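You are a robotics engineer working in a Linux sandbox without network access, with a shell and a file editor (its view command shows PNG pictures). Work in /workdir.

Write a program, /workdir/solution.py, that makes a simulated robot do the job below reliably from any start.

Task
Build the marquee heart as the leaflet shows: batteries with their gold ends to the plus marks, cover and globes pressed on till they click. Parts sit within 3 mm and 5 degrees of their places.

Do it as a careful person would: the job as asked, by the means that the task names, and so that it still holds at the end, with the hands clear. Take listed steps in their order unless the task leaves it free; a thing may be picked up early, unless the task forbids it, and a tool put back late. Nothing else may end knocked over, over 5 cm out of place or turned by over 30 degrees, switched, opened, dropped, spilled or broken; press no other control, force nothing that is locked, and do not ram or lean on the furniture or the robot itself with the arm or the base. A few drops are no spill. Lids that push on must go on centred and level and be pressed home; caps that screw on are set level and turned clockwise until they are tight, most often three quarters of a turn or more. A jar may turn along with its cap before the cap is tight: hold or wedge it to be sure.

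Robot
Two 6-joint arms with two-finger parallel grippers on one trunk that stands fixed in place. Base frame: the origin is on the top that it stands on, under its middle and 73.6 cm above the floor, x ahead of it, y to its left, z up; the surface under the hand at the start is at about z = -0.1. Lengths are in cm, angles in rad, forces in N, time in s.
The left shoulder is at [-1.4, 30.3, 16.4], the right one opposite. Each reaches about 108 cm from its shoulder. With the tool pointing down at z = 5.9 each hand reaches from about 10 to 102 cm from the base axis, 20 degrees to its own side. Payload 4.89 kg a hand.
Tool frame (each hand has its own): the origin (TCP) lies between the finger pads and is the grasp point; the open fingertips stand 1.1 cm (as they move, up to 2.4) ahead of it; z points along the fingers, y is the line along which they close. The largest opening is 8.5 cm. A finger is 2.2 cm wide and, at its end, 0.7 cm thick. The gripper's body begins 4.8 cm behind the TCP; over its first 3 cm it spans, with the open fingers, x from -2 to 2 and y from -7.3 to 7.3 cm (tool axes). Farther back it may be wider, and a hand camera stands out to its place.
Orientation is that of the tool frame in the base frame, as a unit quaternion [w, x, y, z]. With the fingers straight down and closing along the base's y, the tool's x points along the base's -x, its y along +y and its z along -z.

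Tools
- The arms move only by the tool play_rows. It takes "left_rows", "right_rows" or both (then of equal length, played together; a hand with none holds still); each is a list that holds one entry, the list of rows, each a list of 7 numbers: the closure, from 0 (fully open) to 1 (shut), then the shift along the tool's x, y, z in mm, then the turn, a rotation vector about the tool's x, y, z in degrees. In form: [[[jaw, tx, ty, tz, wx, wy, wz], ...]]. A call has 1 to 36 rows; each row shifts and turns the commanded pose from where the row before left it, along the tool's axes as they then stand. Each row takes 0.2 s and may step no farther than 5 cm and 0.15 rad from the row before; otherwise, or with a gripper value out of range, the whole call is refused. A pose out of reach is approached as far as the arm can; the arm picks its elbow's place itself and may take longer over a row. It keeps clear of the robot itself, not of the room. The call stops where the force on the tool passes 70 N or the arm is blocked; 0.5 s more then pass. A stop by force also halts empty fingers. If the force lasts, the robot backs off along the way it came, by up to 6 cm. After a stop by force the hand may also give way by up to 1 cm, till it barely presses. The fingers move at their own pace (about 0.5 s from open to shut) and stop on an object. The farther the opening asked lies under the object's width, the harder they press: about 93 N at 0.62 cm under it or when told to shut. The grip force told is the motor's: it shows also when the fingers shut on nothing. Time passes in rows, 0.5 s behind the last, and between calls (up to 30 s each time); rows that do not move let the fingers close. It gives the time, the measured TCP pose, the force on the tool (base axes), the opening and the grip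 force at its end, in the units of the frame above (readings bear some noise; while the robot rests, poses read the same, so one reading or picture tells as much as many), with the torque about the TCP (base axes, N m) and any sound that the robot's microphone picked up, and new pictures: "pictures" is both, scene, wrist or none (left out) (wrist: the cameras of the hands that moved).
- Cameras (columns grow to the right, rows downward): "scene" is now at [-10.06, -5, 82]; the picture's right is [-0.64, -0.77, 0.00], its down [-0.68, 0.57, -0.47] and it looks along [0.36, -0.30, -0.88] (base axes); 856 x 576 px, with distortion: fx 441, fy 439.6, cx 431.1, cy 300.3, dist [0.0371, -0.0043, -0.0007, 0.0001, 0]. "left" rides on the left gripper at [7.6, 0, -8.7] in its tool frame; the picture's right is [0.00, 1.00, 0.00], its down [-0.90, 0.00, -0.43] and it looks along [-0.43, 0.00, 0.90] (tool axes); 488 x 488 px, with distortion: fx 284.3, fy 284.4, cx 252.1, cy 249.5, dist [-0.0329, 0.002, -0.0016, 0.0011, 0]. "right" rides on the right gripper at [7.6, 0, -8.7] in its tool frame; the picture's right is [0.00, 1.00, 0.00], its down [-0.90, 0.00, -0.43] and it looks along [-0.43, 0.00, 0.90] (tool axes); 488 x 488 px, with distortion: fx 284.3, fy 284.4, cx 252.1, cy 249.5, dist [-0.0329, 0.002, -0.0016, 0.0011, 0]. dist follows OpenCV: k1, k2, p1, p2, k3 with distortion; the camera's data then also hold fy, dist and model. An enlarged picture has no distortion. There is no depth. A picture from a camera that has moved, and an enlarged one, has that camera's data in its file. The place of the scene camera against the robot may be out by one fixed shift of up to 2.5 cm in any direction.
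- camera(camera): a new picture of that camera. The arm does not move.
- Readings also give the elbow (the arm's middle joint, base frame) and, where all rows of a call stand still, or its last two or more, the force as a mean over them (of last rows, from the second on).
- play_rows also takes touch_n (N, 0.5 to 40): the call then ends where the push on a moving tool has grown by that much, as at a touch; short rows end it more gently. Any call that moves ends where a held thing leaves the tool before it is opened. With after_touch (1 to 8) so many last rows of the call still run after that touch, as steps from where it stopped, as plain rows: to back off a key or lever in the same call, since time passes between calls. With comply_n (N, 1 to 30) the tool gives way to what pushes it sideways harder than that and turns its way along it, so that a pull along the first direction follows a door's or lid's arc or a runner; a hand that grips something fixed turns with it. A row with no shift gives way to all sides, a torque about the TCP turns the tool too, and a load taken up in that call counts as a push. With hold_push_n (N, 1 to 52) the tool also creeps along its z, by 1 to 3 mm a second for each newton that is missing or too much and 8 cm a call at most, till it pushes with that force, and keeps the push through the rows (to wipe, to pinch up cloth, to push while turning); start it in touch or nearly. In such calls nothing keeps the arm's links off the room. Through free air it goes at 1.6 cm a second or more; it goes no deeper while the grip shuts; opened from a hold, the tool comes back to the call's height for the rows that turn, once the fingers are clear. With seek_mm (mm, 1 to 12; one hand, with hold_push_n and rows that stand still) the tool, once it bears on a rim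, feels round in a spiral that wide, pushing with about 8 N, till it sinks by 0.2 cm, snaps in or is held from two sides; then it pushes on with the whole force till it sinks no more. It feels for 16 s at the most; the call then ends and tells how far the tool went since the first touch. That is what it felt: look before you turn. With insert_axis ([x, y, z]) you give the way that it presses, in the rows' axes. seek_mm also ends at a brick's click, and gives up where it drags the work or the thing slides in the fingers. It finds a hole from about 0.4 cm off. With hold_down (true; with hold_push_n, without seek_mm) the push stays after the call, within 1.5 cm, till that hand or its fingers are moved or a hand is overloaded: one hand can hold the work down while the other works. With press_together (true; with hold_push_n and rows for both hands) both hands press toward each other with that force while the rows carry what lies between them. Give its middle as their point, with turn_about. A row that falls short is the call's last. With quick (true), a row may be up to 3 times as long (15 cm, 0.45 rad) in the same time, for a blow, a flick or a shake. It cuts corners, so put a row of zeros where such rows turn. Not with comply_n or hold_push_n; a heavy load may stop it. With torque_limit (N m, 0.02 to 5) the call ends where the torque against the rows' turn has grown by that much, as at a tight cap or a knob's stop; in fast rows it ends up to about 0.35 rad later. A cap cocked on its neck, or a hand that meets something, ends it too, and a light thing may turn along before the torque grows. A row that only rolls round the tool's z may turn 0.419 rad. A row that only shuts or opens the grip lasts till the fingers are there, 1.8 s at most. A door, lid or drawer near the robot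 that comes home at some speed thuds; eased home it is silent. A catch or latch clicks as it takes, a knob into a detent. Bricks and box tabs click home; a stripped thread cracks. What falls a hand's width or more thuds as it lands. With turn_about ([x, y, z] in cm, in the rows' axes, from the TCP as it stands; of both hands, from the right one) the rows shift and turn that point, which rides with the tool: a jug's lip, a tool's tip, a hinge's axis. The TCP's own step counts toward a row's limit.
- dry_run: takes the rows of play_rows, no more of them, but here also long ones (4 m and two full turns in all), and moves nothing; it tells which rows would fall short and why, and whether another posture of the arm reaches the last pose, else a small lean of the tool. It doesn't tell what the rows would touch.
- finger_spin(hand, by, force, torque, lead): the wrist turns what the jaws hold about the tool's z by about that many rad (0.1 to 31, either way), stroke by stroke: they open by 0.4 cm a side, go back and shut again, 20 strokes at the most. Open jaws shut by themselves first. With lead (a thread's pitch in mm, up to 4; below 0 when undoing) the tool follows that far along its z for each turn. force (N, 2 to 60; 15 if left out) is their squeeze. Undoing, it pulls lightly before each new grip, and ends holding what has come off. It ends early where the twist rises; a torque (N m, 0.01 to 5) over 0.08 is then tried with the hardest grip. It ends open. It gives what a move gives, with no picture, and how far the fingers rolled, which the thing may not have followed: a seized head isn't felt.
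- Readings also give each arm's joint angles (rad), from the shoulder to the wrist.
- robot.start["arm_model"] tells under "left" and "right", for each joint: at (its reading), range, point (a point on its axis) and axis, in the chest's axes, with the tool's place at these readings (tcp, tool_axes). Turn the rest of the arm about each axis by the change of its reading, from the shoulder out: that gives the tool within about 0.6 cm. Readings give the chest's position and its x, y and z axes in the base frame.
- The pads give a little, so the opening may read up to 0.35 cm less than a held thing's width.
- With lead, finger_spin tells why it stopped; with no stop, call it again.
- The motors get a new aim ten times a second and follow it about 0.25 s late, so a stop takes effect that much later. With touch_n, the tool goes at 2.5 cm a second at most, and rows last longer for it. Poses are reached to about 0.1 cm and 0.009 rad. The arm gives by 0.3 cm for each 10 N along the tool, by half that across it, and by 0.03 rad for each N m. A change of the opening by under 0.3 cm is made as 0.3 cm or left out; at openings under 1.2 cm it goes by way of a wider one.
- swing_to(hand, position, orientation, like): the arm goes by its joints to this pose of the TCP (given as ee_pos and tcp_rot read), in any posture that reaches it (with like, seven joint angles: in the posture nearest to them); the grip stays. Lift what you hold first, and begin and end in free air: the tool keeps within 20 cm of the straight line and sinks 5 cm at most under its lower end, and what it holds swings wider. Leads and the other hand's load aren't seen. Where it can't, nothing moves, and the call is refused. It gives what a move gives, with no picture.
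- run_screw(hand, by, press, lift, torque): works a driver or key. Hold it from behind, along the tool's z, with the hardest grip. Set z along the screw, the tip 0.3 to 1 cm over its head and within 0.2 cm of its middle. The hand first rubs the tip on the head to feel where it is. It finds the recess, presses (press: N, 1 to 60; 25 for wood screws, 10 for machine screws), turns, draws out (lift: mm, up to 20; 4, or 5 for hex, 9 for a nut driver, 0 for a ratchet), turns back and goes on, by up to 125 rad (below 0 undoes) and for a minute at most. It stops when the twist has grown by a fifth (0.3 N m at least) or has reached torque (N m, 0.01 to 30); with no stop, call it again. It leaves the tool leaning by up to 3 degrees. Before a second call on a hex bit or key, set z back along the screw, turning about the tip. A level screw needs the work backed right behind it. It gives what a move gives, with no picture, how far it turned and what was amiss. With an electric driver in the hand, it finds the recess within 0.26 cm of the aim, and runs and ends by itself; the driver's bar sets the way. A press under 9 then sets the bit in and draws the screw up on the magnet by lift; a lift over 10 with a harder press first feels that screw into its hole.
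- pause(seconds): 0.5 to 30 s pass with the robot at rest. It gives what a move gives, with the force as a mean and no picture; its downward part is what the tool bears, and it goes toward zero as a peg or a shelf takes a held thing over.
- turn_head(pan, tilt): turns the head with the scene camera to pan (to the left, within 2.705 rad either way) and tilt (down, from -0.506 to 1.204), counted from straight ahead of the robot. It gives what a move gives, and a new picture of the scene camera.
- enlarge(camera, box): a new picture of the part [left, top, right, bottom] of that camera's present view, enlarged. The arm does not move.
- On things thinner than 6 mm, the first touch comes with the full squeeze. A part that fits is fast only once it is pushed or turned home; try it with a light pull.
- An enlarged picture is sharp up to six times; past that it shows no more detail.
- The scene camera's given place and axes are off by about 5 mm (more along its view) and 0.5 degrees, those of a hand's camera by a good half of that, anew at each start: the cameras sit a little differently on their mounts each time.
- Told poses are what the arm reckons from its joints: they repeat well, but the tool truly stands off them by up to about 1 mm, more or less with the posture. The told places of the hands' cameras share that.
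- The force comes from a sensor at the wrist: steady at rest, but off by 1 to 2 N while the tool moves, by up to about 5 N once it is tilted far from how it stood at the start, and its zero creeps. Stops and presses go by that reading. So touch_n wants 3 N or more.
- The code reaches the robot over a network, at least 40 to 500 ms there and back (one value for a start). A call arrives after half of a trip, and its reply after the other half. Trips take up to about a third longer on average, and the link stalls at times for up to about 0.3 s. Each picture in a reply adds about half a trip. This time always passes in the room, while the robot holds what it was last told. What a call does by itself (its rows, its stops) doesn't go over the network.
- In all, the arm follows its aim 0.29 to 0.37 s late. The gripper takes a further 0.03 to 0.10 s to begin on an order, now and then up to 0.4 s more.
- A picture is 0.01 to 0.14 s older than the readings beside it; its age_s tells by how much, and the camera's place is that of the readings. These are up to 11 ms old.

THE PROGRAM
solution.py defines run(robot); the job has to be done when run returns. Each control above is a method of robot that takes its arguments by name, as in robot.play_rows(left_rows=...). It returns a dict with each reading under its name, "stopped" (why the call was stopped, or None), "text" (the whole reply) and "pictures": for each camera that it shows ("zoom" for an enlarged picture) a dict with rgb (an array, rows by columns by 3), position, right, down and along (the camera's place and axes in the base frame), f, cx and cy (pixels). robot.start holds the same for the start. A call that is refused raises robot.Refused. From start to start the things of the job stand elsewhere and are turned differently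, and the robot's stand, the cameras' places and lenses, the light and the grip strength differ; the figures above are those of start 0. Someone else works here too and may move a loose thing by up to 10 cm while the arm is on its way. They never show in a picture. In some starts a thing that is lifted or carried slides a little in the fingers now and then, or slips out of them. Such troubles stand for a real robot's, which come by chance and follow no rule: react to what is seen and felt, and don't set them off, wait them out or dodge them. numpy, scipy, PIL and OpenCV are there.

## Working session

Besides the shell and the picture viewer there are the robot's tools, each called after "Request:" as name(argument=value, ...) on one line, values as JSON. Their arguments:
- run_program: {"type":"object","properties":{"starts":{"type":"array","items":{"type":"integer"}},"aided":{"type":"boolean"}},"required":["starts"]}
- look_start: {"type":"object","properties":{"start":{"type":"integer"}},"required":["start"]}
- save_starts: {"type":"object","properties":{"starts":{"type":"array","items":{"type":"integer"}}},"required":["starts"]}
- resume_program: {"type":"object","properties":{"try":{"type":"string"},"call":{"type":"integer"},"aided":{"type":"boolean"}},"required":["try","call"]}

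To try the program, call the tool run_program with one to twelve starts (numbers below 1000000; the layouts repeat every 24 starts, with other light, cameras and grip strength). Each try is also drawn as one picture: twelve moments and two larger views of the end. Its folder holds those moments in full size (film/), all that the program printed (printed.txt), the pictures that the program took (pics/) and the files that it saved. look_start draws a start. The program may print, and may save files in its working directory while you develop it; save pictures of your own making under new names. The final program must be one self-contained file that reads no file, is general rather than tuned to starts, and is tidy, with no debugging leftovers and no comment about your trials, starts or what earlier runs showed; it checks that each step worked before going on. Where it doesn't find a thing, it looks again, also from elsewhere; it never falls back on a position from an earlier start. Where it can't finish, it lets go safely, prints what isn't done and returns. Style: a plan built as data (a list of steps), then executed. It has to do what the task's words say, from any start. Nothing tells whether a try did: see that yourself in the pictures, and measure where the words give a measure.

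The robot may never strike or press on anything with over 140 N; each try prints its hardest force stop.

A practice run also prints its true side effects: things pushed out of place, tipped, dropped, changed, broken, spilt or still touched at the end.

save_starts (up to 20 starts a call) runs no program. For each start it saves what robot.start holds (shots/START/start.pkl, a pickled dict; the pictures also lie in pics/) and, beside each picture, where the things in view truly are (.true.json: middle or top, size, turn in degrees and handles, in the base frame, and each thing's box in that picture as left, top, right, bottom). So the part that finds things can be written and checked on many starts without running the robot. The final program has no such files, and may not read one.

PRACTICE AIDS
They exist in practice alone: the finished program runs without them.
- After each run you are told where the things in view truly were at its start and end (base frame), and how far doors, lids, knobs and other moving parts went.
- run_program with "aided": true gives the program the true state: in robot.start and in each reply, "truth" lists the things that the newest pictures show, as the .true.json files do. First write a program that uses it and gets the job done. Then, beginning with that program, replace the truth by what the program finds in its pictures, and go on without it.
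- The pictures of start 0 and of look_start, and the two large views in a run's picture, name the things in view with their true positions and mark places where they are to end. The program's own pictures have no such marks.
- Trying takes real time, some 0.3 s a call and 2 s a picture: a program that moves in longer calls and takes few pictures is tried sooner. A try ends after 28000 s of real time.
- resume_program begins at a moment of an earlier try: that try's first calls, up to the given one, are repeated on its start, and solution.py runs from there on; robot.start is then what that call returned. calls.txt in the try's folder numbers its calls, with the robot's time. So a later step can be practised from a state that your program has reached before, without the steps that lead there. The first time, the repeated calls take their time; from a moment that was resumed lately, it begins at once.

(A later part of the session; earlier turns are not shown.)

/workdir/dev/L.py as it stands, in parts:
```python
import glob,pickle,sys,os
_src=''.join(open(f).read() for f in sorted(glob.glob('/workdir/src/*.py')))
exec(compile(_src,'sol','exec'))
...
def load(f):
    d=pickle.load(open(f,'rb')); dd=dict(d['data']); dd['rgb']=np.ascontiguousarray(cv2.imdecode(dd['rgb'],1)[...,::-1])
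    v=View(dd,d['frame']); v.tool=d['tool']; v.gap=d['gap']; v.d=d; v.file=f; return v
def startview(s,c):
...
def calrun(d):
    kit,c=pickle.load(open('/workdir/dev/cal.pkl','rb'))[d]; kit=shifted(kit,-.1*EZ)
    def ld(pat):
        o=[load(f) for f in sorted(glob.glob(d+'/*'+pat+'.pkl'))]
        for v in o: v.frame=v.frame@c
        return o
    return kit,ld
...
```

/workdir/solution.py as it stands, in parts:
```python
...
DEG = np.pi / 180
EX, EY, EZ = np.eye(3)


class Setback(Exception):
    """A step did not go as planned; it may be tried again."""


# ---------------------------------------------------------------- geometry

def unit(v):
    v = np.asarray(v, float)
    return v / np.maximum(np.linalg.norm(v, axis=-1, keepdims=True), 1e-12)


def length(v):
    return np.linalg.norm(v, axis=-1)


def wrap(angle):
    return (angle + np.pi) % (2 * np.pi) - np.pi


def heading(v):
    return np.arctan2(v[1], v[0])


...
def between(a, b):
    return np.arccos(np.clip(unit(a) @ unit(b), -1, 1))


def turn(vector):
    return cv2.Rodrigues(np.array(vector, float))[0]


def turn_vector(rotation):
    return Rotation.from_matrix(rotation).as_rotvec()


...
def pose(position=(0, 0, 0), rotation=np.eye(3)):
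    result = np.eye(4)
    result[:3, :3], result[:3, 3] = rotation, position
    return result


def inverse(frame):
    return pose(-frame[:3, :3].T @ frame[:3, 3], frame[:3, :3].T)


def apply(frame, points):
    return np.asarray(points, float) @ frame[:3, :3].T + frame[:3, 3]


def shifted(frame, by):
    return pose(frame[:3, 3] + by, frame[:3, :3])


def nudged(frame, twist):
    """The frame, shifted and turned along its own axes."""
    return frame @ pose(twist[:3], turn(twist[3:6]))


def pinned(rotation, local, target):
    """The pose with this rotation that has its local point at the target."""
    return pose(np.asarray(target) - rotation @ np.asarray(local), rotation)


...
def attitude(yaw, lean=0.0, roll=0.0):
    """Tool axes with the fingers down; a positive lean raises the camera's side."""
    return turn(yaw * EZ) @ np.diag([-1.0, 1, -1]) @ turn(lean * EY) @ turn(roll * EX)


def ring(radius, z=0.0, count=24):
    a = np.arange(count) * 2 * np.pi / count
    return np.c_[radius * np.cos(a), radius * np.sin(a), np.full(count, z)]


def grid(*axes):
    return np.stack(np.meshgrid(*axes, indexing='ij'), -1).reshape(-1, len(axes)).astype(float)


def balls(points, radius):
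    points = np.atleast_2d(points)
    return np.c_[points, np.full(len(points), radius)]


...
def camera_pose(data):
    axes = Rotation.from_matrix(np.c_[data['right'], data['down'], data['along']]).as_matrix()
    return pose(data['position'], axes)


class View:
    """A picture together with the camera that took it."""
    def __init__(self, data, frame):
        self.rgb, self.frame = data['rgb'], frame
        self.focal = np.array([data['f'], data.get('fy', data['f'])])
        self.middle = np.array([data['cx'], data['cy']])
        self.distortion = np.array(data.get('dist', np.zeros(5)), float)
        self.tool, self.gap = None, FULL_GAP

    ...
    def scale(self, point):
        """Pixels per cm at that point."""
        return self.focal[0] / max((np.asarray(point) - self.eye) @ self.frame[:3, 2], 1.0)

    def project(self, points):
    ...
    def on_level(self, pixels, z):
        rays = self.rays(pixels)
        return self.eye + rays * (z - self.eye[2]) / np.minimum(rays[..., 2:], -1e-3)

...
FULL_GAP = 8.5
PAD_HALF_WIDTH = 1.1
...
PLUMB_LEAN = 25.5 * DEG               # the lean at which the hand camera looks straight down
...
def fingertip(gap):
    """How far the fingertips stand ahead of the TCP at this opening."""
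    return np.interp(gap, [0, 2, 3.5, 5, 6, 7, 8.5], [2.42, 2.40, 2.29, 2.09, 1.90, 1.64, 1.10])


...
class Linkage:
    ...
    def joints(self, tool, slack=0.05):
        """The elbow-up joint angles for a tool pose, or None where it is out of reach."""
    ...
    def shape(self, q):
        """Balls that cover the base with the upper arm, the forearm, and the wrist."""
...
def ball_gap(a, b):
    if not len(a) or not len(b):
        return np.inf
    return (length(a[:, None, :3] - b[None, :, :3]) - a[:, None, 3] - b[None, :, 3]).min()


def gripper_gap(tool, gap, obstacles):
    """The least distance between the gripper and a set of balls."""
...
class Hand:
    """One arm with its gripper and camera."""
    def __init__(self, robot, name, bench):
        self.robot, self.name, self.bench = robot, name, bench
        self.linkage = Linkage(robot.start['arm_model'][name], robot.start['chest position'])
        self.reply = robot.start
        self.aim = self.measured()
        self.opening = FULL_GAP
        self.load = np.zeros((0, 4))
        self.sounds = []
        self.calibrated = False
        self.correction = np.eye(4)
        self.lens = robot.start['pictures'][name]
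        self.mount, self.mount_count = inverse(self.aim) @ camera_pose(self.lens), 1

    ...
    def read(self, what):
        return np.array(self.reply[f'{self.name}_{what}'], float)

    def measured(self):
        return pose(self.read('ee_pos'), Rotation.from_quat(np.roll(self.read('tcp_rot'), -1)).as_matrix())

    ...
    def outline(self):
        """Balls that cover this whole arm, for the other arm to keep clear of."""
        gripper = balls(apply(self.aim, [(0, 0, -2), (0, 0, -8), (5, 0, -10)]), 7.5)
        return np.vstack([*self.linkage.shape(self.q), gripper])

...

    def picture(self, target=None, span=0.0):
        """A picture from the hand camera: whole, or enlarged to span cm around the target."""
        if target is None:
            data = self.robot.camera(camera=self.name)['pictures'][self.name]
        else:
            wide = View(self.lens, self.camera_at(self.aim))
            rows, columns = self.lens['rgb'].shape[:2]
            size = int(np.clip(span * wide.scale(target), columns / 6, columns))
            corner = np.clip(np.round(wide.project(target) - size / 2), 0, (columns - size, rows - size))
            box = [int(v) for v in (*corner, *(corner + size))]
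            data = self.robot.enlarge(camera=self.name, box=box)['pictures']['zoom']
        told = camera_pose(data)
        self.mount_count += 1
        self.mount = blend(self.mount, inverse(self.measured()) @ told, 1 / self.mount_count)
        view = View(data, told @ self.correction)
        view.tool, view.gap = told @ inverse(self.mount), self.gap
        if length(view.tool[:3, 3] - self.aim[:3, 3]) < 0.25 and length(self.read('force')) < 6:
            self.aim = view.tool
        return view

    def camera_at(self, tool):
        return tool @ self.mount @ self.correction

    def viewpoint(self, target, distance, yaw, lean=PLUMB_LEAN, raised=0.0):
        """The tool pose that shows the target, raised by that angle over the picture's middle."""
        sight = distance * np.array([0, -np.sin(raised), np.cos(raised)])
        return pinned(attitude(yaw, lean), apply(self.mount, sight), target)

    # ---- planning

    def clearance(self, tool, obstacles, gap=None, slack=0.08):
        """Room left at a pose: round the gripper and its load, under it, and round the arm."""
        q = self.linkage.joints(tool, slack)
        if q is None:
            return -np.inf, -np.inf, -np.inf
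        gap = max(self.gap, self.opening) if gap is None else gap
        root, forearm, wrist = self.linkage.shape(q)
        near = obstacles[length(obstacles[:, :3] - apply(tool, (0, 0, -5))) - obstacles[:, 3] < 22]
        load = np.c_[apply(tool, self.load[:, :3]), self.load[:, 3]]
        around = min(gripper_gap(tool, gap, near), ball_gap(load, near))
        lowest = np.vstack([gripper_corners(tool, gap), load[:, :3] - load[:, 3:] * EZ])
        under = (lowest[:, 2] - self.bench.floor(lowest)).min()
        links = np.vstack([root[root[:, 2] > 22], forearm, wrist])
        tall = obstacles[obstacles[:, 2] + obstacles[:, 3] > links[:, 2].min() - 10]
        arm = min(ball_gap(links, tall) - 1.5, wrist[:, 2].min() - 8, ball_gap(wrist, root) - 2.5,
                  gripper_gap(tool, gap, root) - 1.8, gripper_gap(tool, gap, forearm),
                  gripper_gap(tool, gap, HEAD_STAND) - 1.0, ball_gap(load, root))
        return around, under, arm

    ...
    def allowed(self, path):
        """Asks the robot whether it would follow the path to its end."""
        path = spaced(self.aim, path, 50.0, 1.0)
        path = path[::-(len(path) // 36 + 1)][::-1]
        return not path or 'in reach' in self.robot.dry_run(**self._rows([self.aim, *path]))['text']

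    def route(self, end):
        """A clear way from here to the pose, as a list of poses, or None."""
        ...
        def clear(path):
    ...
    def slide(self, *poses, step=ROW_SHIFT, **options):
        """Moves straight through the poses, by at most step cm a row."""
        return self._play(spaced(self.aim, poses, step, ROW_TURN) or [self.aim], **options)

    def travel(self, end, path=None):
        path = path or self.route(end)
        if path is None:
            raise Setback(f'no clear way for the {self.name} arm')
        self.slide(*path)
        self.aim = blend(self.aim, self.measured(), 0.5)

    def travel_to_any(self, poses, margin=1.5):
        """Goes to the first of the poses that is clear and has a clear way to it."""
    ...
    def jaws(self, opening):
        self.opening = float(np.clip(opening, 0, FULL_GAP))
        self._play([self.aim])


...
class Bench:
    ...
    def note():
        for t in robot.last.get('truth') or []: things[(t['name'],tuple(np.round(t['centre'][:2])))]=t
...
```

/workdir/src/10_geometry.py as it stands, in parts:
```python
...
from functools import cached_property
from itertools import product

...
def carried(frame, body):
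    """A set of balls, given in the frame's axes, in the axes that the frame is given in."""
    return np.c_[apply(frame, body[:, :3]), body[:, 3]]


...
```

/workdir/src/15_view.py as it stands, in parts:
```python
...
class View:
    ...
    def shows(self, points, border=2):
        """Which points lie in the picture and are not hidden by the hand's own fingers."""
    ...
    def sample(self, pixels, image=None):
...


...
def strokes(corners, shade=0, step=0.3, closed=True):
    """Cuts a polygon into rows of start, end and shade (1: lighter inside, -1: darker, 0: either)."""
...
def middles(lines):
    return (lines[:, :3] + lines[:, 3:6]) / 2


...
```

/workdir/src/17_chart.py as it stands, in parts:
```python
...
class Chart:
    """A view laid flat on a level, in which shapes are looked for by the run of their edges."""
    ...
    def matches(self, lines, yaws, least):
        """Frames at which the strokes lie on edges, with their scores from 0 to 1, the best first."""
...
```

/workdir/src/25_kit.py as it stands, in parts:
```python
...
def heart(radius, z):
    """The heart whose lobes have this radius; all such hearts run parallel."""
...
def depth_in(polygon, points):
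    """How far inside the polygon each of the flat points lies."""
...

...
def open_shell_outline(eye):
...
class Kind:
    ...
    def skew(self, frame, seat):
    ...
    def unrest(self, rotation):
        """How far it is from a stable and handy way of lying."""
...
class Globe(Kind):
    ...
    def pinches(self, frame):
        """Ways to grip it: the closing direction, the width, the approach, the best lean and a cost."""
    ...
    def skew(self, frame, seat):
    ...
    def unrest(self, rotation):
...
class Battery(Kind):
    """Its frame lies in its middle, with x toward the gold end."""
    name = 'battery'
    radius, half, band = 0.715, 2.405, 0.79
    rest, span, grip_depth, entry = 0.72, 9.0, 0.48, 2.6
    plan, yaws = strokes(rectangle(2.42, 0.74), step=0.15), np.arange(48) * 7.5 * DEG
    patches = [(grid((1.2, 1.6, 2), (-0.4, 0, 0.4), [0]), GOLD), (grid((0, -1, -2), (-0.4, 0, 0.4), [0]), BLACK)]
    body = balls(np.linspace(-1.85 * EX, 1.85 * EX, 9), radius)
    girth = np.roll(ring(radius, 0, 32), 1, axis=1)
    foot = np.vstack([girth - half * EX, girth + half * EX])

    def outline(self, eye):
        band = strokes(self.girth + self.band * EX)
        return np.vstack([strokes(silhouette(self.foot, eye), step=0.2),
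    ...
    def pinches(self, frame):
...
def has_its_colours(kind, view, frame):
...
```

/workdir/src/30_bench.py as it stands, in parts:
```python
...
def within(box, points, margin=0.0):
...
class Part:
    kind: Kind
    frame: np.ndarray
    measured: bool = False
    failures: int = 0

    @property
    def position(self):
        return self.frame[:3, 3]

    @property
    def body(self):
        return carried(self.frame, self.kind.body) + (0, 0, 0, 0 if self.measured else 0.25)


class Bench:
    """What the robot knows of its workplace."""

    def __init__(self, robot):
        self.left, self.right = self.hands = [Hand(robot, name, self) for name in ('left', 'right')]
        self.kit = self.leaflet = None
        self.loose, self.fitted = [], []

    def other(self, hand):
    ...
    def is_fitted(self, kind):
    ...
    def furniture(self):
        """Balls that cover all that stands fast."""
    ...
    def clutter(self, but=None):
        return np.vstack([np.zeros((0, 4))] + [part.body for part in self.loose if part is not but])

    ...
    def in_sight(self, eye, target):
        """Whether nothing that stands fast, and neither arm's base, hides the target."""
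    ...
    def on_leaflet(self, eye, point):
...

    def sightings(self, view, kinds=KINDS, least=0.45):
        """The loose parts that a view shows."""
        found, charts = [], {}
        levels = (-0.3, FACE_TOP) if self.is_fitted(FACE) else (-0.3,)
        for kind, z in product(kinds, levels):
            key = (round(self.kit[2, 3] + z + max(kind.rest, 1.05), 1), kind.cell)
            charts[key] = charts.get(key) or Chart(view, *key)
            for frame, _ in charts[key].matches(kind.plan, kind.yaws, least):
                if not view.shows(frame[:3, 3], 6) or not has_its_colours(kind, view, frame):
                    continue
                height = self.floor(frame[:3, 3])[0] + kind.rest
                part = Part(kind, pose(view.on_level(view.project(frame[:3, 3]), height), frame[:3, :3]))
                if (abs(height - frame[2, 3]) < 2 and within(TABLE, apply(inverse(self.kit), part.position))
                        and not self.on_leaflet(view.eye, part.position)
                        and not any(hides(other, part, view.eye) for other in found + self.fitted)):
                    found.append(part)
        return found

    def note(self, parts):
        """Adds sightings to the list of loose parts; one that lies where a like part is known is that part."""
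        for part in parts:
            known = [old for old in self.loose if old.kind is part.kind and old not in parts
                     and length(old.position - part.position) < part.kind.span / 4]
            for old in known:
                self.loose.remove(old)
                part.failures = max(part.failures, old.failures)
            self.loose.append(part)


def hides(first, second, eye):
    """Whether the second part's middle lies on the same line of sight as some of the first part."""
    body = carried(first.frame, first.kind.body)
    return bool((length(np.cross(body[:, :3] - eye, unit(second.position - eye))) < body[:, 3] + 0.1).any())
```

```bash
cd /workdir && cat > dev/ed.py <<'E'
import glob
def sub(old,new,count=1):
    hits=[p for p in sorted(glob.glob('/workdir/src/*.py')) if old in open(p).read()]
    assert len(hits)==1,(len(hits),old[:80])
    s=open(hits[0]).read(); assert count!=1 or s.count(old)==1,('many',old[:80])
    open(hits[0],'w').write(s.replace(old,new))
def cut(start,end,new):
    hits=[p for p in sorted(glob.glob('/workdir/src/*.py')) if start in open(p).read()]
    assert len(hits)==1,(len(hits),start)
    s=open(hits[0]).read(); assert s.count(start)==1,start; i=s.index(start); j=s.index(end,i+len(start)) if end else len(s)
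    open(hits[0],'w').write(s[:i]+new+s[j:])
E
cat > dev/t.py <<'E'
from ed import *
cut("    def sightings(self","    def note(self",'''    def before_open_shell(self, eye, point):
        eye, point = apply(inverse(self.kit), [eye, point])
        line = [eye + (point - eye) * (z - eye[2]) / (point[2] - eye[2]) for z in (point[2], SHELL_RIM)]
        return not self.is_fitted(FACE) and depth_in(RIM_OUTSIDE, line).max() > -0.5

    def sightings(self, view, missing=None):
        """The loose parts that a view shows. A kind that is missing is looked for more eagerly."""
        found, charts = [], {}
        for kind, z in product(KINDS, (0.7, FACE_TOP + 1) if self.is_fitted(FACE) else (0.7,)):
            charts[z, kind.cell] = charts.get((z, kind.cell)) or Chart(view, self.kit[2, 3] + z, kind.cell)
            for frame, score in charts[z, kind.cell].matches(kind.plan, kind.yaws, 0.33 if kind is missing else 0.48):
                if kind is BATTERY and not has_its_colours(kind, view, frame):
                    frame = nudged(frame, (0, 0, 0, 0, 0, np.pi))
                if not view.shows(frame[:3, 3], 6) or not has_its_colours(kind, view, frame):
                    continue
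                height = self.floor(frame[:3, 3])[0] + kind.rest
                position = view.on_level(view.project(frame[:3, 3]), height)
                if (abs(height - frame[2, 3]) < 2 and within(TABLE, apply(inverse(self.kit), position))
                        and not self.on_leaflet(view.eye, position)
                        and (kind is missing or not self.before_open_shell(view.eye, position))
                        and not any(other.hides(position, view.eye) for other in found + self.fitted)):
                    found.append(Part(kind, pose(position, frame[:3, :3]), doubt=5 * max(0.7 - score, 0)))
        return found

''')
cut("    def note(self",None,'''    def note(self, parts):
        """Adds sightings to the loose parts; one that lies where a like part is known is that part."""
        for part in parts:
            for old in self.loose[:]:
                if old.kind is part.kind and old not in parts and old.is_near(part.position):
                    self.loose.remove(old)
                    part.doubt = min(part.doubt, old.doubt)
            self.loose.append(part)

    def doubt(self, part):
        """How unsure a sighting is, and how often things went wrong at that place."""
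        return part.doubt + sum(kind is part.kind and part.is_near(place) for kind, place in self.mishaps)

''')
sub("""    failures: int = 0
""","""    doubt: float = 0.0
""")
sub("""0 if self.measured else 0.25)
""","""0 if self.measured else 0.25)

    def is_near(self, point):
        return length(self.position - point) < self.kind.span / 4

    def hides(self, point, eye):
        \"\"\"Whether some of this part lies on the line of sight through the point.\"\"\"
        body = carried(self.frame, self.kind.body)
        return bool((length(np.cross(body[:, :3] - eye, unit(point - eye))) < body[:, 3] + 0.1).any())
""")
sub("self.loose, self.fitted = [], []","self.loose, self.fitted, self.mishaps = [], [], []")
sub("np.arange(48) * 7.5 * DEG","np.arange(24) * 7.5 * DEG")
# the hand
sub("""        self.calibrated = False
""","""        self.white = None
""")
cut("    def picture(self","        told = camera_pose",'''    def picture(self, target, span=np.inf):
        """A picture from the hand camera, enlarged to span cm around the target."""
        wide = self.view_from(self.aim)
        rows, columns = wide.rgb.shape[:2]
        size = int(np.clip(span * wide.scale(target), columns / 6, min(rows, columns)))
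        corner = np.clip(np.round(wide.project(target) - size / 2), 0, (columns - size, rows - size))
        box = [int(v) for v in (*corner, *(corner + size))]
        data = self.robot.enlarge(camera=self.name, box=box)['pictures']['zoom']
''')
sub("view.tool, view.gap = told @ inverse(self.mount), self.gap","view.tool, view.gap, view.white = told @ inverse(self.mount), self.gap, self.white")
sub("self.tool, self.gap = None, FULL_GAP","self.tool, self.gap, self.white = None, FULL_GAP, None")
cut("    def camera_at(self","    # ---- planning",'''    def view_from(self, tool):
        """The hand camera as it would stand at a tool pose."""
        view = View(self.lens, tool @ self.mount @ self.correction)
        view.tool, view.gap = tool, self.gap
        return view

    def viewpoint(self, target, distance, yaw, lean=PLUMB_LEAN, aside=0.0, raised=10 * DEG):
        """The tool pose that shows the target by these angles aside from and above the picture's middle."""
        sight = distance * unit([np.tan(aside), -np.tan(raised), 1])
        return pinned(attitude(yaw, lean), apply(self.mount, sight), target)

''')
sub("""def clearance(self, tool, obstacles, gap=None, slack=0.08):
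        \"\"\"Room left at a pose: round the gripper and its load, under it, and round the arm.\"\"\"""","""def clearance(self, tool, obstacles, gap=None, slack=0.08):
        \"\"\"Room left at a pose: round the gripper, under it, and round the arm.

        The gripper counts as it is now, with its load, or else empty at the given gap.
        \"\"\"""")
sub("""        gap = max(self.gap, self.opening) if gap is None else gap
""","""        load = carried(tool, self.load if gap is None else NO_BALLS)
        gap = max(self.gap, self.opening) if gap is None else gap
""")
sub("""        load = np.c_[apply(tool, self.load[:, :3]), self.load[:, 3]]
""","")
sub("self.load = np.zeros((0, 4))","self.load = NO_BALLS")
sub("[np.zeros((0, 4))] +","[NO_BALLS] +")
sub("EX, EY, EZ = np.eye(3)\n","EX, EY, EZ = np.eye(3)\nNO_BALLS = np.zeros((0, 4))\n")
E
python3 dev/t.py
cat > src/40_looking.py <<'E'
# ---------------------------------------------------------------- looking

WORK_AHEAD = 36.0                     # how far ahead of the robot the search for the shell begins
CALIBRATION_LOOKS = ((30, 0, 15, 28), (27, 85, 40, 28), (27, -85, -5, 28), (19, -150, 20, 13))
SURVEY = ((0, 32), (3, 0), (4, -22), (4, -42), (-19, -40), (-19, -18))
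WIDER_SURVEY = ((-20, 6), (-20, 30), (-38, -46), (-38, -22), (-38, 14), (20, -36), (20, -52), (12, -10),
                (12, 12), (20, 36), (0, 48), (0, 16), (-4, 0), (-6, -16), (-6, -52))


class Lookout:
    """Finds and measures things with the camera of the working hand."""

    def __init__(self, robot):
        self.robot, self.bench = robot, Bench(robot)
        self.hand = self.bench.right

    def park(self, hand, work_y):
        """Takes a hand well to its own side of the work."""
        side = np.sign(hand.linkage.shoulder[1])
        y = side * np.clip(side * work_y + 62, 20, 90)
        x = hand.linkage.shoulder[0] + np.sqrt(max(36 ** 2 - (y - hand.linkage.shoulder[1]) ** 2, 15 ** 2))
        if length(hand.aim[:3, 3] - (x, y, 38)) > 6:
            hand.travel_to_any(pose((x + ahead, y, 38), attitude(0)) for ahead in (0, 6))

    def find_shell(self):
        """Looks along the table, starting where the head looks, till the shell shows."""
        scene, hand = self.robot.start['pictures']['scene'], self.hand
        gaze = View(scene, camera_pose(scene)).on_level((scene['cx'], scene['cy']), 0)
        for aside, yaw in ((-8, 0), (-24, 0), (10, 0), (-8, -1), (-42, -0.5), (28, 0.5), (46, 0.5)):
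            target = (WORK_AHEAD, gaze[1] + aside, 0)
            self.park(self.bench.other(hand), target[1])
            if not hand.travel_to_any(hand.viewpoint(target, 50, yaw + k, 15 * DEG) for k in (0, 0.8, -0.8)):
                continue
            view = hand.picture(target)
            chart = Chart(view, SHELL_RIM + 0.4, 0.45)
            for frame, _ in chart.matches(strokes(RIM_OUTSIDE, step=0.5), np.arange(120) * 3 * DEG, 0.55)[:3]:
                floor = np.median(view.sample(view.project(apply(frame, ring(5)))), 0)
                if floor[1] < RED[0, 1]:
                    return fit_outline([view], open_shell_outline, shifted(frame, -SHELL_RIM * EZ),
                                       (1, 0.6, 0.4), (1, 1, 1, 0.003, 0.003, 0.1))[0]
        raise Setback('the heart shell is nowhere to be seen')

    def find_leaflet(self):
        bench, hand = self.bench, self.hand
        target = apply(bench.kit, (20, 0, 5))
        guesses = [bench.kit @ pose((23.9, y, 12.5), turn(-LEAFLET_SLOPE * EY)) for y in np.arange(-9, 9.1, 1.5)]
        bench.leaflet = guesses[len(guesses) // 2]
        if hand.travel_to_any(hand.viewpoint(target, 48, 0, lean * DEG, raised=16 * DEG) for lean in (0, 15)):
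            view = hand.picture(target)
            fits = [fit_outline([view], lambda eye: LEAFLET_LINES, guess, (1.2, 0.6, 0.3),
                                (0.3, 1, 0.3, 0.01, 0.002, 0.01)) for guess in guesses]
            bench.leaflet = max(fits, key=lambda fit: fit[1])[0]

    def shell_outline(self, eye):
        if self.bench.is_fitted(FACE):
            return RIM_LINES[RIM_LINES[:, 6] > 0]
        return RIM_LINES if self.bench.is_fitted(COVER) else open_shell_outline(eye)

    def calibrate(self):
        """Looks at the shell from several sides, to learn its pose and how the camera sits on the hand."""
        bench, hand, views = self.bench, self.hand, []
        centre = bench.kit[:3, 3]
        outward = heading(centre - hand.linkage.shoulder)
        for distance, yaw, lean, span in CALIBRATION_LOOKS:
            if hand.travel_to_any(hand.viewpoint(centre, distance + more, outward + share * yaw * DEG, lean * DEG)
                                  for more in (0, 6) for share in (1, 0.75, -1, 0.5)):
                views.append(hand.picture(centre, span))
        if len(views) < 3:
            raise Setback(f'the {hand.name} hand cannot look at the shell')
        before = views[0].frame
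        kit, share = fit_outline(views, self.shell_outline, bench.kit, (1, 0.6, 0.4, 0.25, 0.15, 0.15),
                                 (1, 1, 1, 0.002, 0.002, 0.1), calibrate=True)
        if share < 0.6:
            raise Setback('the shell does not fit its pictures')
        bench.kit, hand.correction = kit, hand.correction @ inverse(before) @ views[0].frame
        bare = middles(strokes(heart(6.44, SHELL_RIM))) if bench.is_fitted(FACE) else ring(5.5, SHELL_FLOOR)
        hand.white = views[0].white = np.median(views[0].sample(views[0].project(apply(kit, bare))), 0)
        return views[0]

    def take_over(self, hand):
        """Makes this hand the working one."""
        if hand is not self.hand:
            self.park(self.hand, self.bench.kit[1, 3])
            self.hand, hand.white = hand, None
        if hand.white is None:
            self.calibrate()

    def turn_to(self, target, distance, span, apart=()):
        """Brings the camera where it sees span cm round the target, from another side than these views."""
        bench, hand = self.bench, self.hand
        now = heading(hand.aim[:3, 1]) - np.pi / 2
        ways = sorted(product((0, 45, -45, 90, -90, 135, -135, 180), (25, 0, 48), (-22, 22, 0), (0, 7, 16)),
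                      key=lambda way: abs(way[0]) / 60 + abs(way[1] - 25) / 30 + (way[2] == 0) / 4 + way[3] / 7)

        def poses():
            for yaw, lean, aside, more in ways:
                tool = hand.viewpoint(target, distance + more, now + yaw * DEG, lean * DEG, aside * DEG)
                view = hand.view_from(tool)
                if (all(between(view.eye - target, other.eye - target) > 30 * DEG for other in apart)
                        and view.shows(target + ring(0.4 * span)).all() and bench.in_sight(view.eye, target)):
                    yield tool

        return hand.travel_to_any(poses(), 2.0)

    def survey(self, spots, missing=None):
        """Looks at each spot of the table, or only till a part of the missing kind shows."""
        bench = self.bench
        for spot in spots:
            target = apply(bench.kit, (*spot, 0))
            if self.turn_to(target + 5 * EZ, 27, 26):
                bench.note(bench.sightings(self.hand.picture(target), missing))
            if any(part.kind is missing and bench.doubt(part) < 0.5 for part in bench.loose):
                return

    def find(self, kind):
        """The most promising loose part of a kind; searches the table if none is known."""
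        bench = self.bench
        if not any(part.kind is kind and bench.doubt(part) < 2 for part in bench.loose):
            here = apply(inverse(bench.kit), self.hand.aim[:3, 3])[:2]
            self.survey([here, *sorted(SURVEY + WIDER_SURVEY, key=lambda spot: length(spot - here))], kind)
        known = [part for part in bench.loose if part.kind is kind]
        if not known:
            raise Setback(f'no {kind.name} is to be seen')
        return min(known, key=lambda part: bench.doubt(part) + 0.01 * length(part.position - bench.kit[:3, 3]))

    def study(self, part):
        """Measures a loose part from two sides, and notes its neighbours."""
        bench, hand, kind, views = self.bench, self.hand, part.kind, []
        for _ in range(2):
            if not self.turn_to(part.position, max(20, kind.span + 2), kind.span, views):
                raise OutOfReach(f'the {hand.name} hand cannot look at the {kind.name}')
            if not views:
                seen = bench.sightings(hand.picture(part.position, kind.span + 20))
                same = [other for other in seen if other.kind is kind and other.is_near(part.position)]
                part.frame = same[0].frame if same else part.frame
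                bench.loose = [old for old in bench.loose if length(old.position - part.position) > 6]
                bench.note([other for other in seen if other not in same[:1]])
            views.append(hand.picture(part.position, kind.span))
        frame, share = fit_part(kind, views, kind.guesses(views, part.frame))
        if share < 0.45 or not any(has_its_colours(kind, view, frame) for view in views):
            raise Setback(f'no {kind.name} lies where one was seen')
        part.frame, part.measured, part.doubt = frame, True, 0.0
        bench.note([part])

    def inspect(self, step):
        """Measures a part in its seat. Returns its pose, or None if it is not there."""
        bench, hand, views, wide = self.bench, self.hand, [], []
        seat = bench.kit @ step.seat
        for _ in range(2):
            if not self.turn_to(seat[:3, 3], max(22, step.kind.span + 2), step.kind.span, views):
                raise OutOfReach(f'the {hand.name} hand cannot look at {step.name}')
            views.append(hand.picture(seat[:3, 3], step.kind.span))
            wide.append(hand.picture(bench.kit[:3, 3], 32))
        kit, share = fit_outline(wide, self.shell_outline, bench.kit, (0.3, 0.15, 0.15),
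                                 (0.3, 0.3, 0.01, 0.0003, 0.0003, 0.02))
        if share > 0.6:
            bench.kit = kit
        frame, share = fit_part(step.kind, views, [bench.kit @ step.seat], (0.5, 0.5, 0.5, 0.1, 0.1, 0.1))
        there = share > 0.4 and any(has_its_colours(step.kind, view, frame) for view in views)
        return frame if there else None

E
cat > src/50_building.py <<'E'
# ---------------------------------------------------------------- handling parts

HOVER = 4.5
SQUEEZE = 0.65


@dataclass
class Grip:
    tool: np.ndarray
    width: float
    opening: float
    cost: float
    weighed: bool = False


def all_grips(part):
    """Every way to grip a part, whatever stands round it."""
    kind = part.kind
    point = apply(part.frame, kind.grip_point)
    for across, width, approach, best, cost in kind.pinches(part.frame):
        axes = np.c_[np.cross(across, approach), across, approach]
        for lean in {best, best + 6 * DEG, *(DEG * np.array([-35, -18, 0, 18, 35, 45]))}:
            offset = 0.47 * np.clip(lean / (40 * DEG), -1, 1)
            depth = (kind.grip_depth - (PAD_HALF_WIDTH - abs(offset)) * abs(np.sin(lean))) / np.cos(lean)
            for rise, play in product((0, 0.3), (0.6, 0.25)):
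                tool = pinned(axes @ turn(lean * EY), (-offset, 0, fingertip(width) - depth),
                              point + rise * kind.grip_depth * EZ)
                yield Grip(tool, width, min(width + 2 * play, FULL_GAP),
                           cost + abs(lean - best) + 3 * rise + 0.3 * (0.6 - play))


class Builder(Lookout):
    """Carries out the steps of the plan."""

    def __init__(self, robot):
        super().__init__(robot)
        self.held = None

    # ---- choosing

    def seatings(self, step, held, width):
        """The tool poses that put a part, held so, in the seat of a step; the roomiest come first."""
        hand, obstacles, options = self.hand, self.bench.obstacles(self.hand), []
        for seat in step.kind.seatings(self.bench.kit @ step.seat, held):
            tool = seat @ inverse(held)
            if between(tool[:3, 2], -EZ) < 50 * DEG:
                around, under, arm = hand.clearance(tool, obstacles, width + 0.2)
                if min(around, under) > 0 and arm > 0.5:
                    way = np.abs(hand.linkage.joints(tool) - hand.q).max()
                    options.append((0.08 * way - min(around, 1.2) - 0.1 * min(arm, 6), tool))
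        return [tool for _, tool in sorted(options, key=lambda option: option[0])]

    def grips(self, part, step):
        """The grips that there is room for, the best first."""
        bench, hand = self.bench, self.hand
        fast, clutter = np.vstack([bench.furniture(), bench.other(hand).outline()]), bench.clutter(but=part)
        waiting = list(all_grips(part))
        while waiting:
            grip = waiting.pop(int(np.argmin([grip.cost for grip in waiting])))
            if grip.weighed:
                yield grip
                continue
            around, under, arm = np.min([hand.clearance(grip.tool, fast, gap) for gap in (grip.width, grip.opening)], 0)
            crowd = gripper_gap(grip.tool, grip.opening, clutter)
            if min(around, under) > 0.04 and arm > 0 and crowd > -0.5:
                seats = self.seatings(step, inverse(grip.tool) @ part.frame, grip.width)
                grip.cost += 2.5 * max(0.4 - crowd, 0) + max(0.3 - around, 0) + (0 if seats else 1)
                grip.weighed = True
                waiting.append(grip)

    # ---- picking up

    def approach(self, part, step):
        """Brings the open fingers over the part. Returns the grip."""
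        hand = self.hand
        for grip in islice(self.grips(part, step), 12):
            over = shifted(grip.tool, HOVER * EZ)
            path = hand.route(over)
            if path is not None and hand.allowed([*path, grip.tool]):
                hand.opening = grip.opening
                hand.travel(over, path)
                return grip
        raise OutOfReach(f'the {hand.name} hand has no room to grip the {part.kind.name}')

    def pick(self, part, step):
        hand, kind = self.hand, part.kind
        grip = self.approach(part, step)
        view = hand.picture(part.position, kind.span)
        frame, share = fit_part(kind, [view], [part.frame], (0.06, 0.06, 0.06, 0.02, 0.02, 0.02))
        shift = frame[:3, 3] - part.position
        if share < 0.4 or length(shift) > 0.4:
            raise Setback(f'the {kind.name} is no longer where it was measured')
        tool = shifted(grip.tool, shift * (1, 1, 0))
        hand.slide(shifted(tool, 3 * EZ))
        if hand.slide(tool, touch_n=7) and hand.aim[2, 3] > tool[2, 3] + 0.25:
            raise Setback(f'the fingers met something beside the {kind.name}')
        hand.jaws(min(grip.width, kind.width) - SQUEEZE if isinstance(kind, Globe) else grip.width - SQUEEZE)
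        if not hand.opening + 0.15 < hand.gap < grip.width + 0.4:
            raise Setback(f'the fingers did not close on the {kind.name}')
        self.bench.loose.remove(part)
        self.hold(Part(kind, inverse(hand.aim) @ frame, measured=True))
        hand.slide(shifted(hand.aim, HOVER * EZ), step=1.5)
        self.check_grip()

    def hold(self, part):
        """Notes what the fingers hold; its frame is in the tool's axes."""
        self.held, self.hand.load = part, part.body if part else NO_BALLS

    def check_grip(self):
        """Measures how the held part sits between the fingers."""
        hand, kind = self.hand, self.held.kind
        view = hand.picture(apply(hand.aim, self.held.position), kind.span)
        expected = view.tool @ self.held.frame
        frame, share = fit_part(kind, [view], [expected], (0.3, 0.3, 0.3, 0.2, 0.2, 0.2))
        if share < 0.65:
            frame, share = fit_part(kind, [view], [expected, *kind.guesses([view], expected)])
        if share < 0.35:
            raise Setback(f'the {kind.name} does not sit well in the fingers')
        self.hold(Part(kind, inverse(view.tool) @ frame, measured=True))

    # ---- putting down

    def release(self, play):
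        """Opens the fingers by a little and lifts them clear."""
        hand = self.hand
        hand.jaws(hand.gap + play)
        self.hold(None)
        hand.slide(shifted(hand.aim, 6 * EZ), step=1.5)
        hand.jaws(FULL_GAP)

    def rests(self, step):
        """Tool poses that lay the held part on a free spot of the board, those first that suit a new grip."""
        bench, hand, kind = self.bench, self.hand, self.held.kind
        obstacles = bench.obstacles(hand)
        spots = apply(bench.kit, grid(np.arange(-12, 9, 4), np.arange(-37, 38, 3), [0]))
        spots = [spot for spot in spots if length(spot - bench.kit[:3, 3]) > 14
                 and all(part.kind is not FACE or length(spot - part.position) > 16 for part in bench.loose)]
        spots.sort(key=lambda spot: 0.2 * max(abs(length((spot - hand.linkage.shoulder)[:2]) - 48) - 8, 0)
                   + 0.02 * length(spot - hand.aim[:3, 3]) - min(ball_gap(balls(spot, 0), obstacles), kind.span / 2 + 2))
        lean = min(np.arange(-38, 53, 2) * DEG,
                   key=lambda lean: kind.unrest(attitude(0, lean) @ self.held.frame[:3, :3]) + 0.05 * abs(lean))
        others = []
        for spot, yaw in product(spots[:10], sorted(np.arange(-6, 6) * 30 * DEG, key=abs)):
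            rotation = attitude(heading(spot - hand.linkage.shoulder) + yaw, lean)
            frame = pose(spot, rotation @ self.held.frame[:3, :3])
            frame = shifted(frame, (spot[2] - apply(frame, kind.foot)[:, 2].min()) * EZ)
            tool = frame @ inverse(self.held.frame)
            around, under, arm = hand.clearance(tool, obstacles, hand.gap + 1)
            if around > 0.5 and under > -0.2 and arm > 1:
                again = min(all_grips(Part(kind, frame)), key=lambda grip: grip.cost)
                around, _, arm = hand.clearance(again.tool, obstacles, again.opening)
                if around > 0.5 and arm > 2:
                    yield tool
                else:
                    others.append(tool)
        yield from others

    def set_down(self, step):
        """Lays the held part on the board."""
        hand = self.hand
        if not hand.travel_to_any((shifted(tool, 3.5 * EZ) for tool in self.rests(step)), 0.5):
            raise Setback(f'there is no free spot for the {self.held.kind.name}')
        hand.slide(shifted(hand.aim, -2 * EZ), touch_n=6)
        hand.slide(shifted(hand.aim, -1.8 * EZ), step=0.15, touch_n=4)
        self.bench.loose.append(Part(self.held.kind, hand.aim @ self.held.frame))
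        self.release(1.0)

    # ---- fitting

    def carry(self, step):
        """Brings the held part over its seat. Returns the tool pose that seats it, or None if this grip can't."""
        hand, kind = self.hand, step.kind
        options = self.seatings(step, self.held.frame, hand.gap + 0.2)
        if not hand.travel_to_any((shifted(tool, kind.entry * EZ) for tool in options), 0.0):
            return None
        self.check_grip()
        options = [seat @ inverse(self.held.frame) for seat in kind.seatings(self.bench.kit @ step.seat, self.held.frame)]
        tool = min(options, key=lambda tool: length(turn_vector(tool[:3, :3].T @ hand.aim[:3, :3])))
        hand.slide(shifted(tool, kind.entry * EZ))
        return tool

    def insert(self, step, tool):
        pass

    def do(self, step):
        bench = self.bench
        for _ in range(8):
            part = self.find(step.kind)
            try:
                self.study(part)
                self.pick(part, step)
                tool = self.carry(step)
                if tool is None:
                    self.set_down(step)
                    continue
                self.insert(step, tool)
                self.release(0.45)
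                frame = self.inspect(step)
                bench.fitted.append(Part(step.kind, bench.kit @ step.seat, measured=True))
                return
            except Setback as trouble:
                print(f'{step.name}: {trouble}')
                bench.mishaps.append((step.kind, part.position))
                if isinstance(trouble, OutOfReach):
                    self.take_over(bench.other(self.hand))
                elif self.held and self.hand.gap > self.hand.opening + 0.15:
                    self.set_down(step)
                else:
                    self.release(1.0)
        raise Setback('gave up')

    def prepare(self):
        for hand in self.bench.hands:
            hand.slide(shifted(hand.aim, max(38 - hand.aim[2, 3], 0) * EZ))
        self.bench.kit = self.find_shell()
        self.find_leaflet()
        self.park(self.bench.other(self.hand), self.bench.kit[1, 3])
        view = self.calibrate()
        self.survey(SURVEY)
        return view

E
cat > src/60_plan.py <<'E'
# ---------------------------------------------------------------- the plan

@dataclass(eq=False)
class Step:
    """One part to fit, and its seat in the kit's frame."""
    name: str
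    kind: Kind
    seat: np.ndarray


def make_plan():
    """The leaflet's steps, in its order."""
    gold_to_plus = turn(-np.pi / 2 * EZ)
    plan = [Step(f'battery {n}', BATTERY, pose((x, 0, BATTERY_AXIS), gold_to_plus)) for n, x in enumerate(SLOTS, 1)]
    plan += [Step('the cover', COVER, pose(COVER_TOP * EZ)), Step('the face', FACE, pose(FACE_TOP * EZ))]
    for kind, posts in ((WHITE_GLOBE, WHITE_POSTS), (YELLOW_GLOBE, YELLOW_POSTS)):
        plan += [Step(f'{kind.name} {n}', kind, pose((x, y, GLOBE_MIDDLE))) for n, (x, y) in enumerate(posts, 1)]
    return plan


def run(robot):
    builder = Builder(robot)
    builder.prepare()
    for step in make_plan():
        builder.do(step)
E
python3 - <<'E'
import sys; sys.path.insert(0,'/workdir/dev')
from ed import *
sub('''may be tried again."""
''','''may be tried again."""


class OutOfReach(Setback):
    """The working hand cannot get at something."""
''')
E
cat > dev/dbg.py <<'E'

# ---- development hooks
import pickle as _pk, time as _time, sys as _sys
class _Spy:
    def __init__(s,robot):
        s._r=robot; s.start=robot.start; s.Refused=robot.Refused; s.n=0; s.last=robot.start; s.clock=0
    def __getattr__(s,name):
        f=getattr(s._r,name)
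        def g(**k):
            s.n+=1; r=f(**k); s.last=r; s.clock=r.get('clock',s.clock)
            odd=[l[:230] for l in r['text'].split('\n') if not l.startswith(('left_','right_','chest','head','clock','taken','stops so far')) and 'joints allow' not in l and 'times; it has' not in l and 'as much as was asked' not in l and 'every row' not in l]
            if odd: print(f'   [call {s.n} {name}]',odd[:3])
            return r
        return g
G={}
_pic=Hand.picture
def _picture(self,target,span=np.inf):
    v=_pic(self,target,span)
    r=self.robot.last; d=dict(list(r['pictures'].values())[0]); d['rgb']=cv2.imencode('.jpg',np.ascontiguousarray(d['rgb'][...,::-1]),[cv2.IMWRITE_JPEG_QUALITY,95,cv2.IMWRITE_JPEG_SAMPLING_FACTOR,cv2.IMWRITE_JPEG_SAMPLING_FACTOR_444])[1]
    tag=_sys._getframe(1).f_code.co_name.strip('<>_')
    v.id=self.robot.n; G['bench']=self.bench
    _pk.dump(dict(data=d,frame=v.frame,tool=v.tool,gap=v.gap,white=v.white,hand=self.name,target=target,truth=r.get('truth'),kit=self.bench.kit,leaflet=self.bench.leaflet,fitted=[(p.kind.name,p.frame) for p in self.bench.fitted]),open(f'v{self.robot.n:04d}_{tag}.pkl','wb'))
    return v
Hand.picture=_picture
np.set_printoptions(precision=2,suppress=True,linewidth=170)
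_fp=fit_part
def fit_part(kind,views,guesses,*a,**k):
    f,s=_fp(kind,views,guesses,*a,**k); who=_sys._getframe(1).f_code.co_name; g=guesses[0]; kit=G['bench'].kit
    ref=views[0].tool if 'grip' in who else kit
    print(f'  {views[0].id} {who} {kind.name} {s:.2f} at',apply(inverse(ref),f[:3,3]),'moved',(f[:3,3]-g[:3,3])@ref[:3,:3],f'{kind.skew(f,g)/DEG:.1f}deg tilt {between(f[:3,0 if kind is BATTERY else 2],EZ)/DEG:.0f}')
    _pk.dump(dict(kind=kind.name,ids=[v.id for v in views],guesses=guesses,frame=f,share=s,args=a),open(f'f{views[0].id:04d}_{who}.pkl','wb'))
    return f,s
_fo=fit_outline
def fit_outline(views,outline,frame,*a,**k):
    f,s=_fo(views,outline,frame,*a,**k); who=_sys._getframe(1).f_code.co_name
    if getattr(outline,'__name__','')=='shell_outline' and (who=='calibrate' or s<.75 or length(f[:3,3]-frame[:3,3])>.04): print(f'  {views[0].id} {who} shell {s:.2f}',f[:3,3],'moved',f[:3,3]-frame[:3,3],turn_vector(frame[:3,:3].T@f[:3,:3])/DEG)
    return f,s
def _wrap(cls,name,before=None,after=None):
    f=getattr(cls,name)
    def g(self,*a,**k):
        if before: before(self,*a,**k)
        r=f(self,*a,**k)
        if after: after(self,r,*a,**k)
        return r
    setattr(cls,name,g)
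def _att(t): return f'yaw {wrap(heading(t[:3,1])-np.pi/2)/DEG:.0f} lean {np.arcsin(t[2,0])/DEG:.0f} roll {np.arcsin(t[2,1])/DEG:.0f}'
_wrap(Builder,'do',lambda s,st:print(f'== {st.name} call {s.robot.n} t {s.robot.clock:.0f} cpu {_time.process_time():.0f}'))
_wrap(Builder,'approach',None,lambda s,g,*a:print(f'  {s.robot.n} grip {s.hand.name} {_att(g.tool)} w {g.width:.2f} open {g.opening:.2f} cost {g.cost:.2f}'))
_wrap(Builder,'set_down',lambda s,*a:print(f'  {s.robot.n} SET DOWN'))
_wrap(Lookout,'survey',None,lambda s,r,*a:print(f'  {s.robot.n} survey',' '.join(f'{p.kind.name[0]}{apply(inverse(s.bench.kit),p.position)[:2].round().astype(int).tolist()}'+('?' if p.doubt>.5 else '') for p in s.bench.loose),'leaflet',apply(inverse(s.bench.kit),s.bench.leaflet[:3,3])))
_run=run
def run(robot):
    robot=_Spy(robot)
    try: _run(robot)
    finally: print(f'END calls {robot.n} t {robot.clock:.0f} cpu {_time.process_time():.0f}')
E
cat > dev/e6.py <<'E'
def _insert(self,step,tool):
    h=self.hand; f0=h.read('force'); print('   insert',self.robot.n,_att(tool),'gap',h.gap,'grip',h.read('gripper_force'),f0)
    t=h.slide(shifted(tool,-.6*EZ),step=.2,touch_n=4); h.sounds=[]
    def show(): print('     ',t,'aim',round(h.aim[2,3]-tool[2,3],2),'is',(h.measured()[:3,3]-tool[:3,3]),'F',h.read('force')-f0,'gap',h.gap)
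    show()
    for k in range(14):
        if h.read('force')[2]-f0[2]>(45 if step.kind.clicks else 14) or h.sounds: break
        h.slide(shifted(h.aim,-.2*EZ)); show()
    h.picture(apply(h.aim,self.held.position),step.kind.span)
    h.slide(shifted(h.aim,(h.read('force')[2]-f0[2])/40*EZ))
Builder.insert=_insert
_mp=make_plan
def make_plan(): return _mp()[:6]
E
cat > dev/mk.sh <<'E'
#!/bin/sh
cd /workdir
python3 - "$@" <<'P'
import glob,sys
s='\n\n\n'.join(open(f).read().strip('\n') for f in sorted(glob.glob('src/*.py')))+'\n'
for a in sys.argv[1:]: s+=open(f'dev/{a}.py').read()
compile(s,'solution.py','exec'); open('solution.py','w').write(s)
P
E
chmod +x dev/mk.sh; dev/mk.sh dbg e6; sed -i "s/v.d=d; v.file=f/v.white=d.get('white'); v.d=d; v.file=f/" dev/L.py
```

```text
(no output)
```

Request:
run_program(starts=[0])

```text
start 0: the program crashed; ended at 62 s after 37 calls; force stops 0; side effects: none; picture: runs/010_start0/film.png
truly, at the start (base frame, cm): heart face middle [31.7, -13.7, 2.7], turned -31.0 degrees; battery middle [5.4, -75.6, 0.7], turned 130.0 degrees; battery middle [24.1, -63.4, 1.5], turned 89.0 degrees; battery cover middle [22.4, -73.6, 1.3], turned -17.0 degrees; bulb globe middle [36.2, -73.1, 1.9], turned 6.0 degrees; bulb globe middle [28.4, -62.0, 1.9], turned 22.0 degrees; bulb globe middle [45.4, -54.8, 1.9], turned -32.0 degrees; bulb globe middle [27.7, -81.9, 1.9], turned -94.0 degrees; bulb globe middle [32.3, -69.6, 2.1], turned -92.0 degrees; bulb globe middle [44.5, -87.6, 1.9], turned -180.0 degrees; bulb globe middle [48.6, -81.8, 1.0], turned -50.0 degrees; bulb globe middle [33.2, -92.4, 0.9], turned -142.0 degrees; bulb globe middle [38.3, -62.9, 1.9], turned -153.0 degrees
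truly, at the end (base frame, cm): heart face middle [31.7, -13.7, 2.7], turned -31.0 degrees; battery middle [5.4, -75.6, 0.7], turned 130.0 degrees; battery middle [24.1, -63.4, 1.5], turned 89.0 degrees; battery cover middle [22.4, -73.6, 1.3], turned -17.0 degrees; bulb globe middle [28.4, -62.0, 1.9], turned 22.0 degrees; bulb globe middle [45.4, -54.8, 1.9], turned -32.0 degrees; bulb globe middle [32.3, -69.6, 2.1], turned -92.0 degrees; project board middle [31.2, -46.8, 1.0], turned -92.0 degrees; heart shell middle [31.5, -46.8, 3.2], turned -92.0 degrees; blue shorts middle [12.5, 15.9, 3.1], its own corners (two of the hem, then the upper outer ends) [[8.1, 17.5, 0.1], [8.8, 4.7, 0.1], [19.7, 3.9, 0.5], [22.6, 16.8, 0.2]], the middle of its top edge [14.7, 8.1, 0.1], 18% lying open
  9 calibrate shell 0.97 [ 32.26 -46.89   0.81] moved [-0.17  0.    0.27] [-0.07  0.01  0.08]
  32 survey f[-1, 33] w[13, -7] w[11, -24] y[18, -34] y[14, -40] w[2, -45] c[-9, -27] b[-26, -30] b[-8, -17] w[2, -23] w[5, -26] y[7, -16] y[-4, -15] y[-3, -35] leaflet [23.83 -0.16 12.58]
== battery 1 call 32 t 54 cpu 10
  35 study battery 0.85 at [ -7.53 -16.89   0.61] moved [-0.04 -0.1  -0.11] 1.2deg tilt 90
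END calls 37 t 61 cpu 11
Traceback (most recent call last):
  File "solution.py", line 1568, in run
    try: _run(robot)
         ~~~~^^^^^^^
  File "solution.py", line 1514, in run
    builder.do(step)
    ~~~~~~~~~~^^^^^^
  File "solution.py", line 1556, in g
    r=f(self,*a,**k)
  File "solution.py", line 1458, in do
    self.pick(part, step)
    ~~~~~~~~~^^^^^^^^^^^^
  File "solution.py", line 1354, in pick
    grip = self.approach(part, step)
  File "solution.py", line 1556, in g
    r=f(self,*a,**k)
  File "solution.py", line 1343, in approach
    for grip in islice(self.grips(part, step), 12):
                ^^^^^^
NameError: name 'islice' is not defined. Did you mean: 'slice'?
```

```bash
cd /workdir && cat > dev/t.py <<'E'
from ed import *
sub("import product","import islice, product")
sub("hand.jaws(min(grip.width, kind.width) - SQUEEZE if isinstance(kind, Globe) else grip.width - SQUEEZE)","hand.jaws(0)")
sub("if not hand.opening + 0.15 < hand.gap < grip.width + 0.4:","if not 0.5 * grip.width < hand.gap < grip.width + 0.5:")
sub("self.hand.gap > self.hand.opening + 0.15","self.hand.gap > 0.6")
sub("SQUEEZE = 0.65\n","")
E
python3 dev/t.py; dev/mk.sh dbg e6; wc src/*
```

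```text
  135   483  3687 src/10_geometry.py
  195  1183  9178 src/15_view.py
   37   290  2358 src/17_chart.py
  343  2008 16063 src/20_arm.py
  244  1387 10598 src/25_kit.py
  146   811  7302 src/30_bench.py
  161  1090  9320 src/40_looking.py
  220  1102 10316 src/50_building.py
   25   104   884 src/60_plan.py
 1506  8458 69706 total
```

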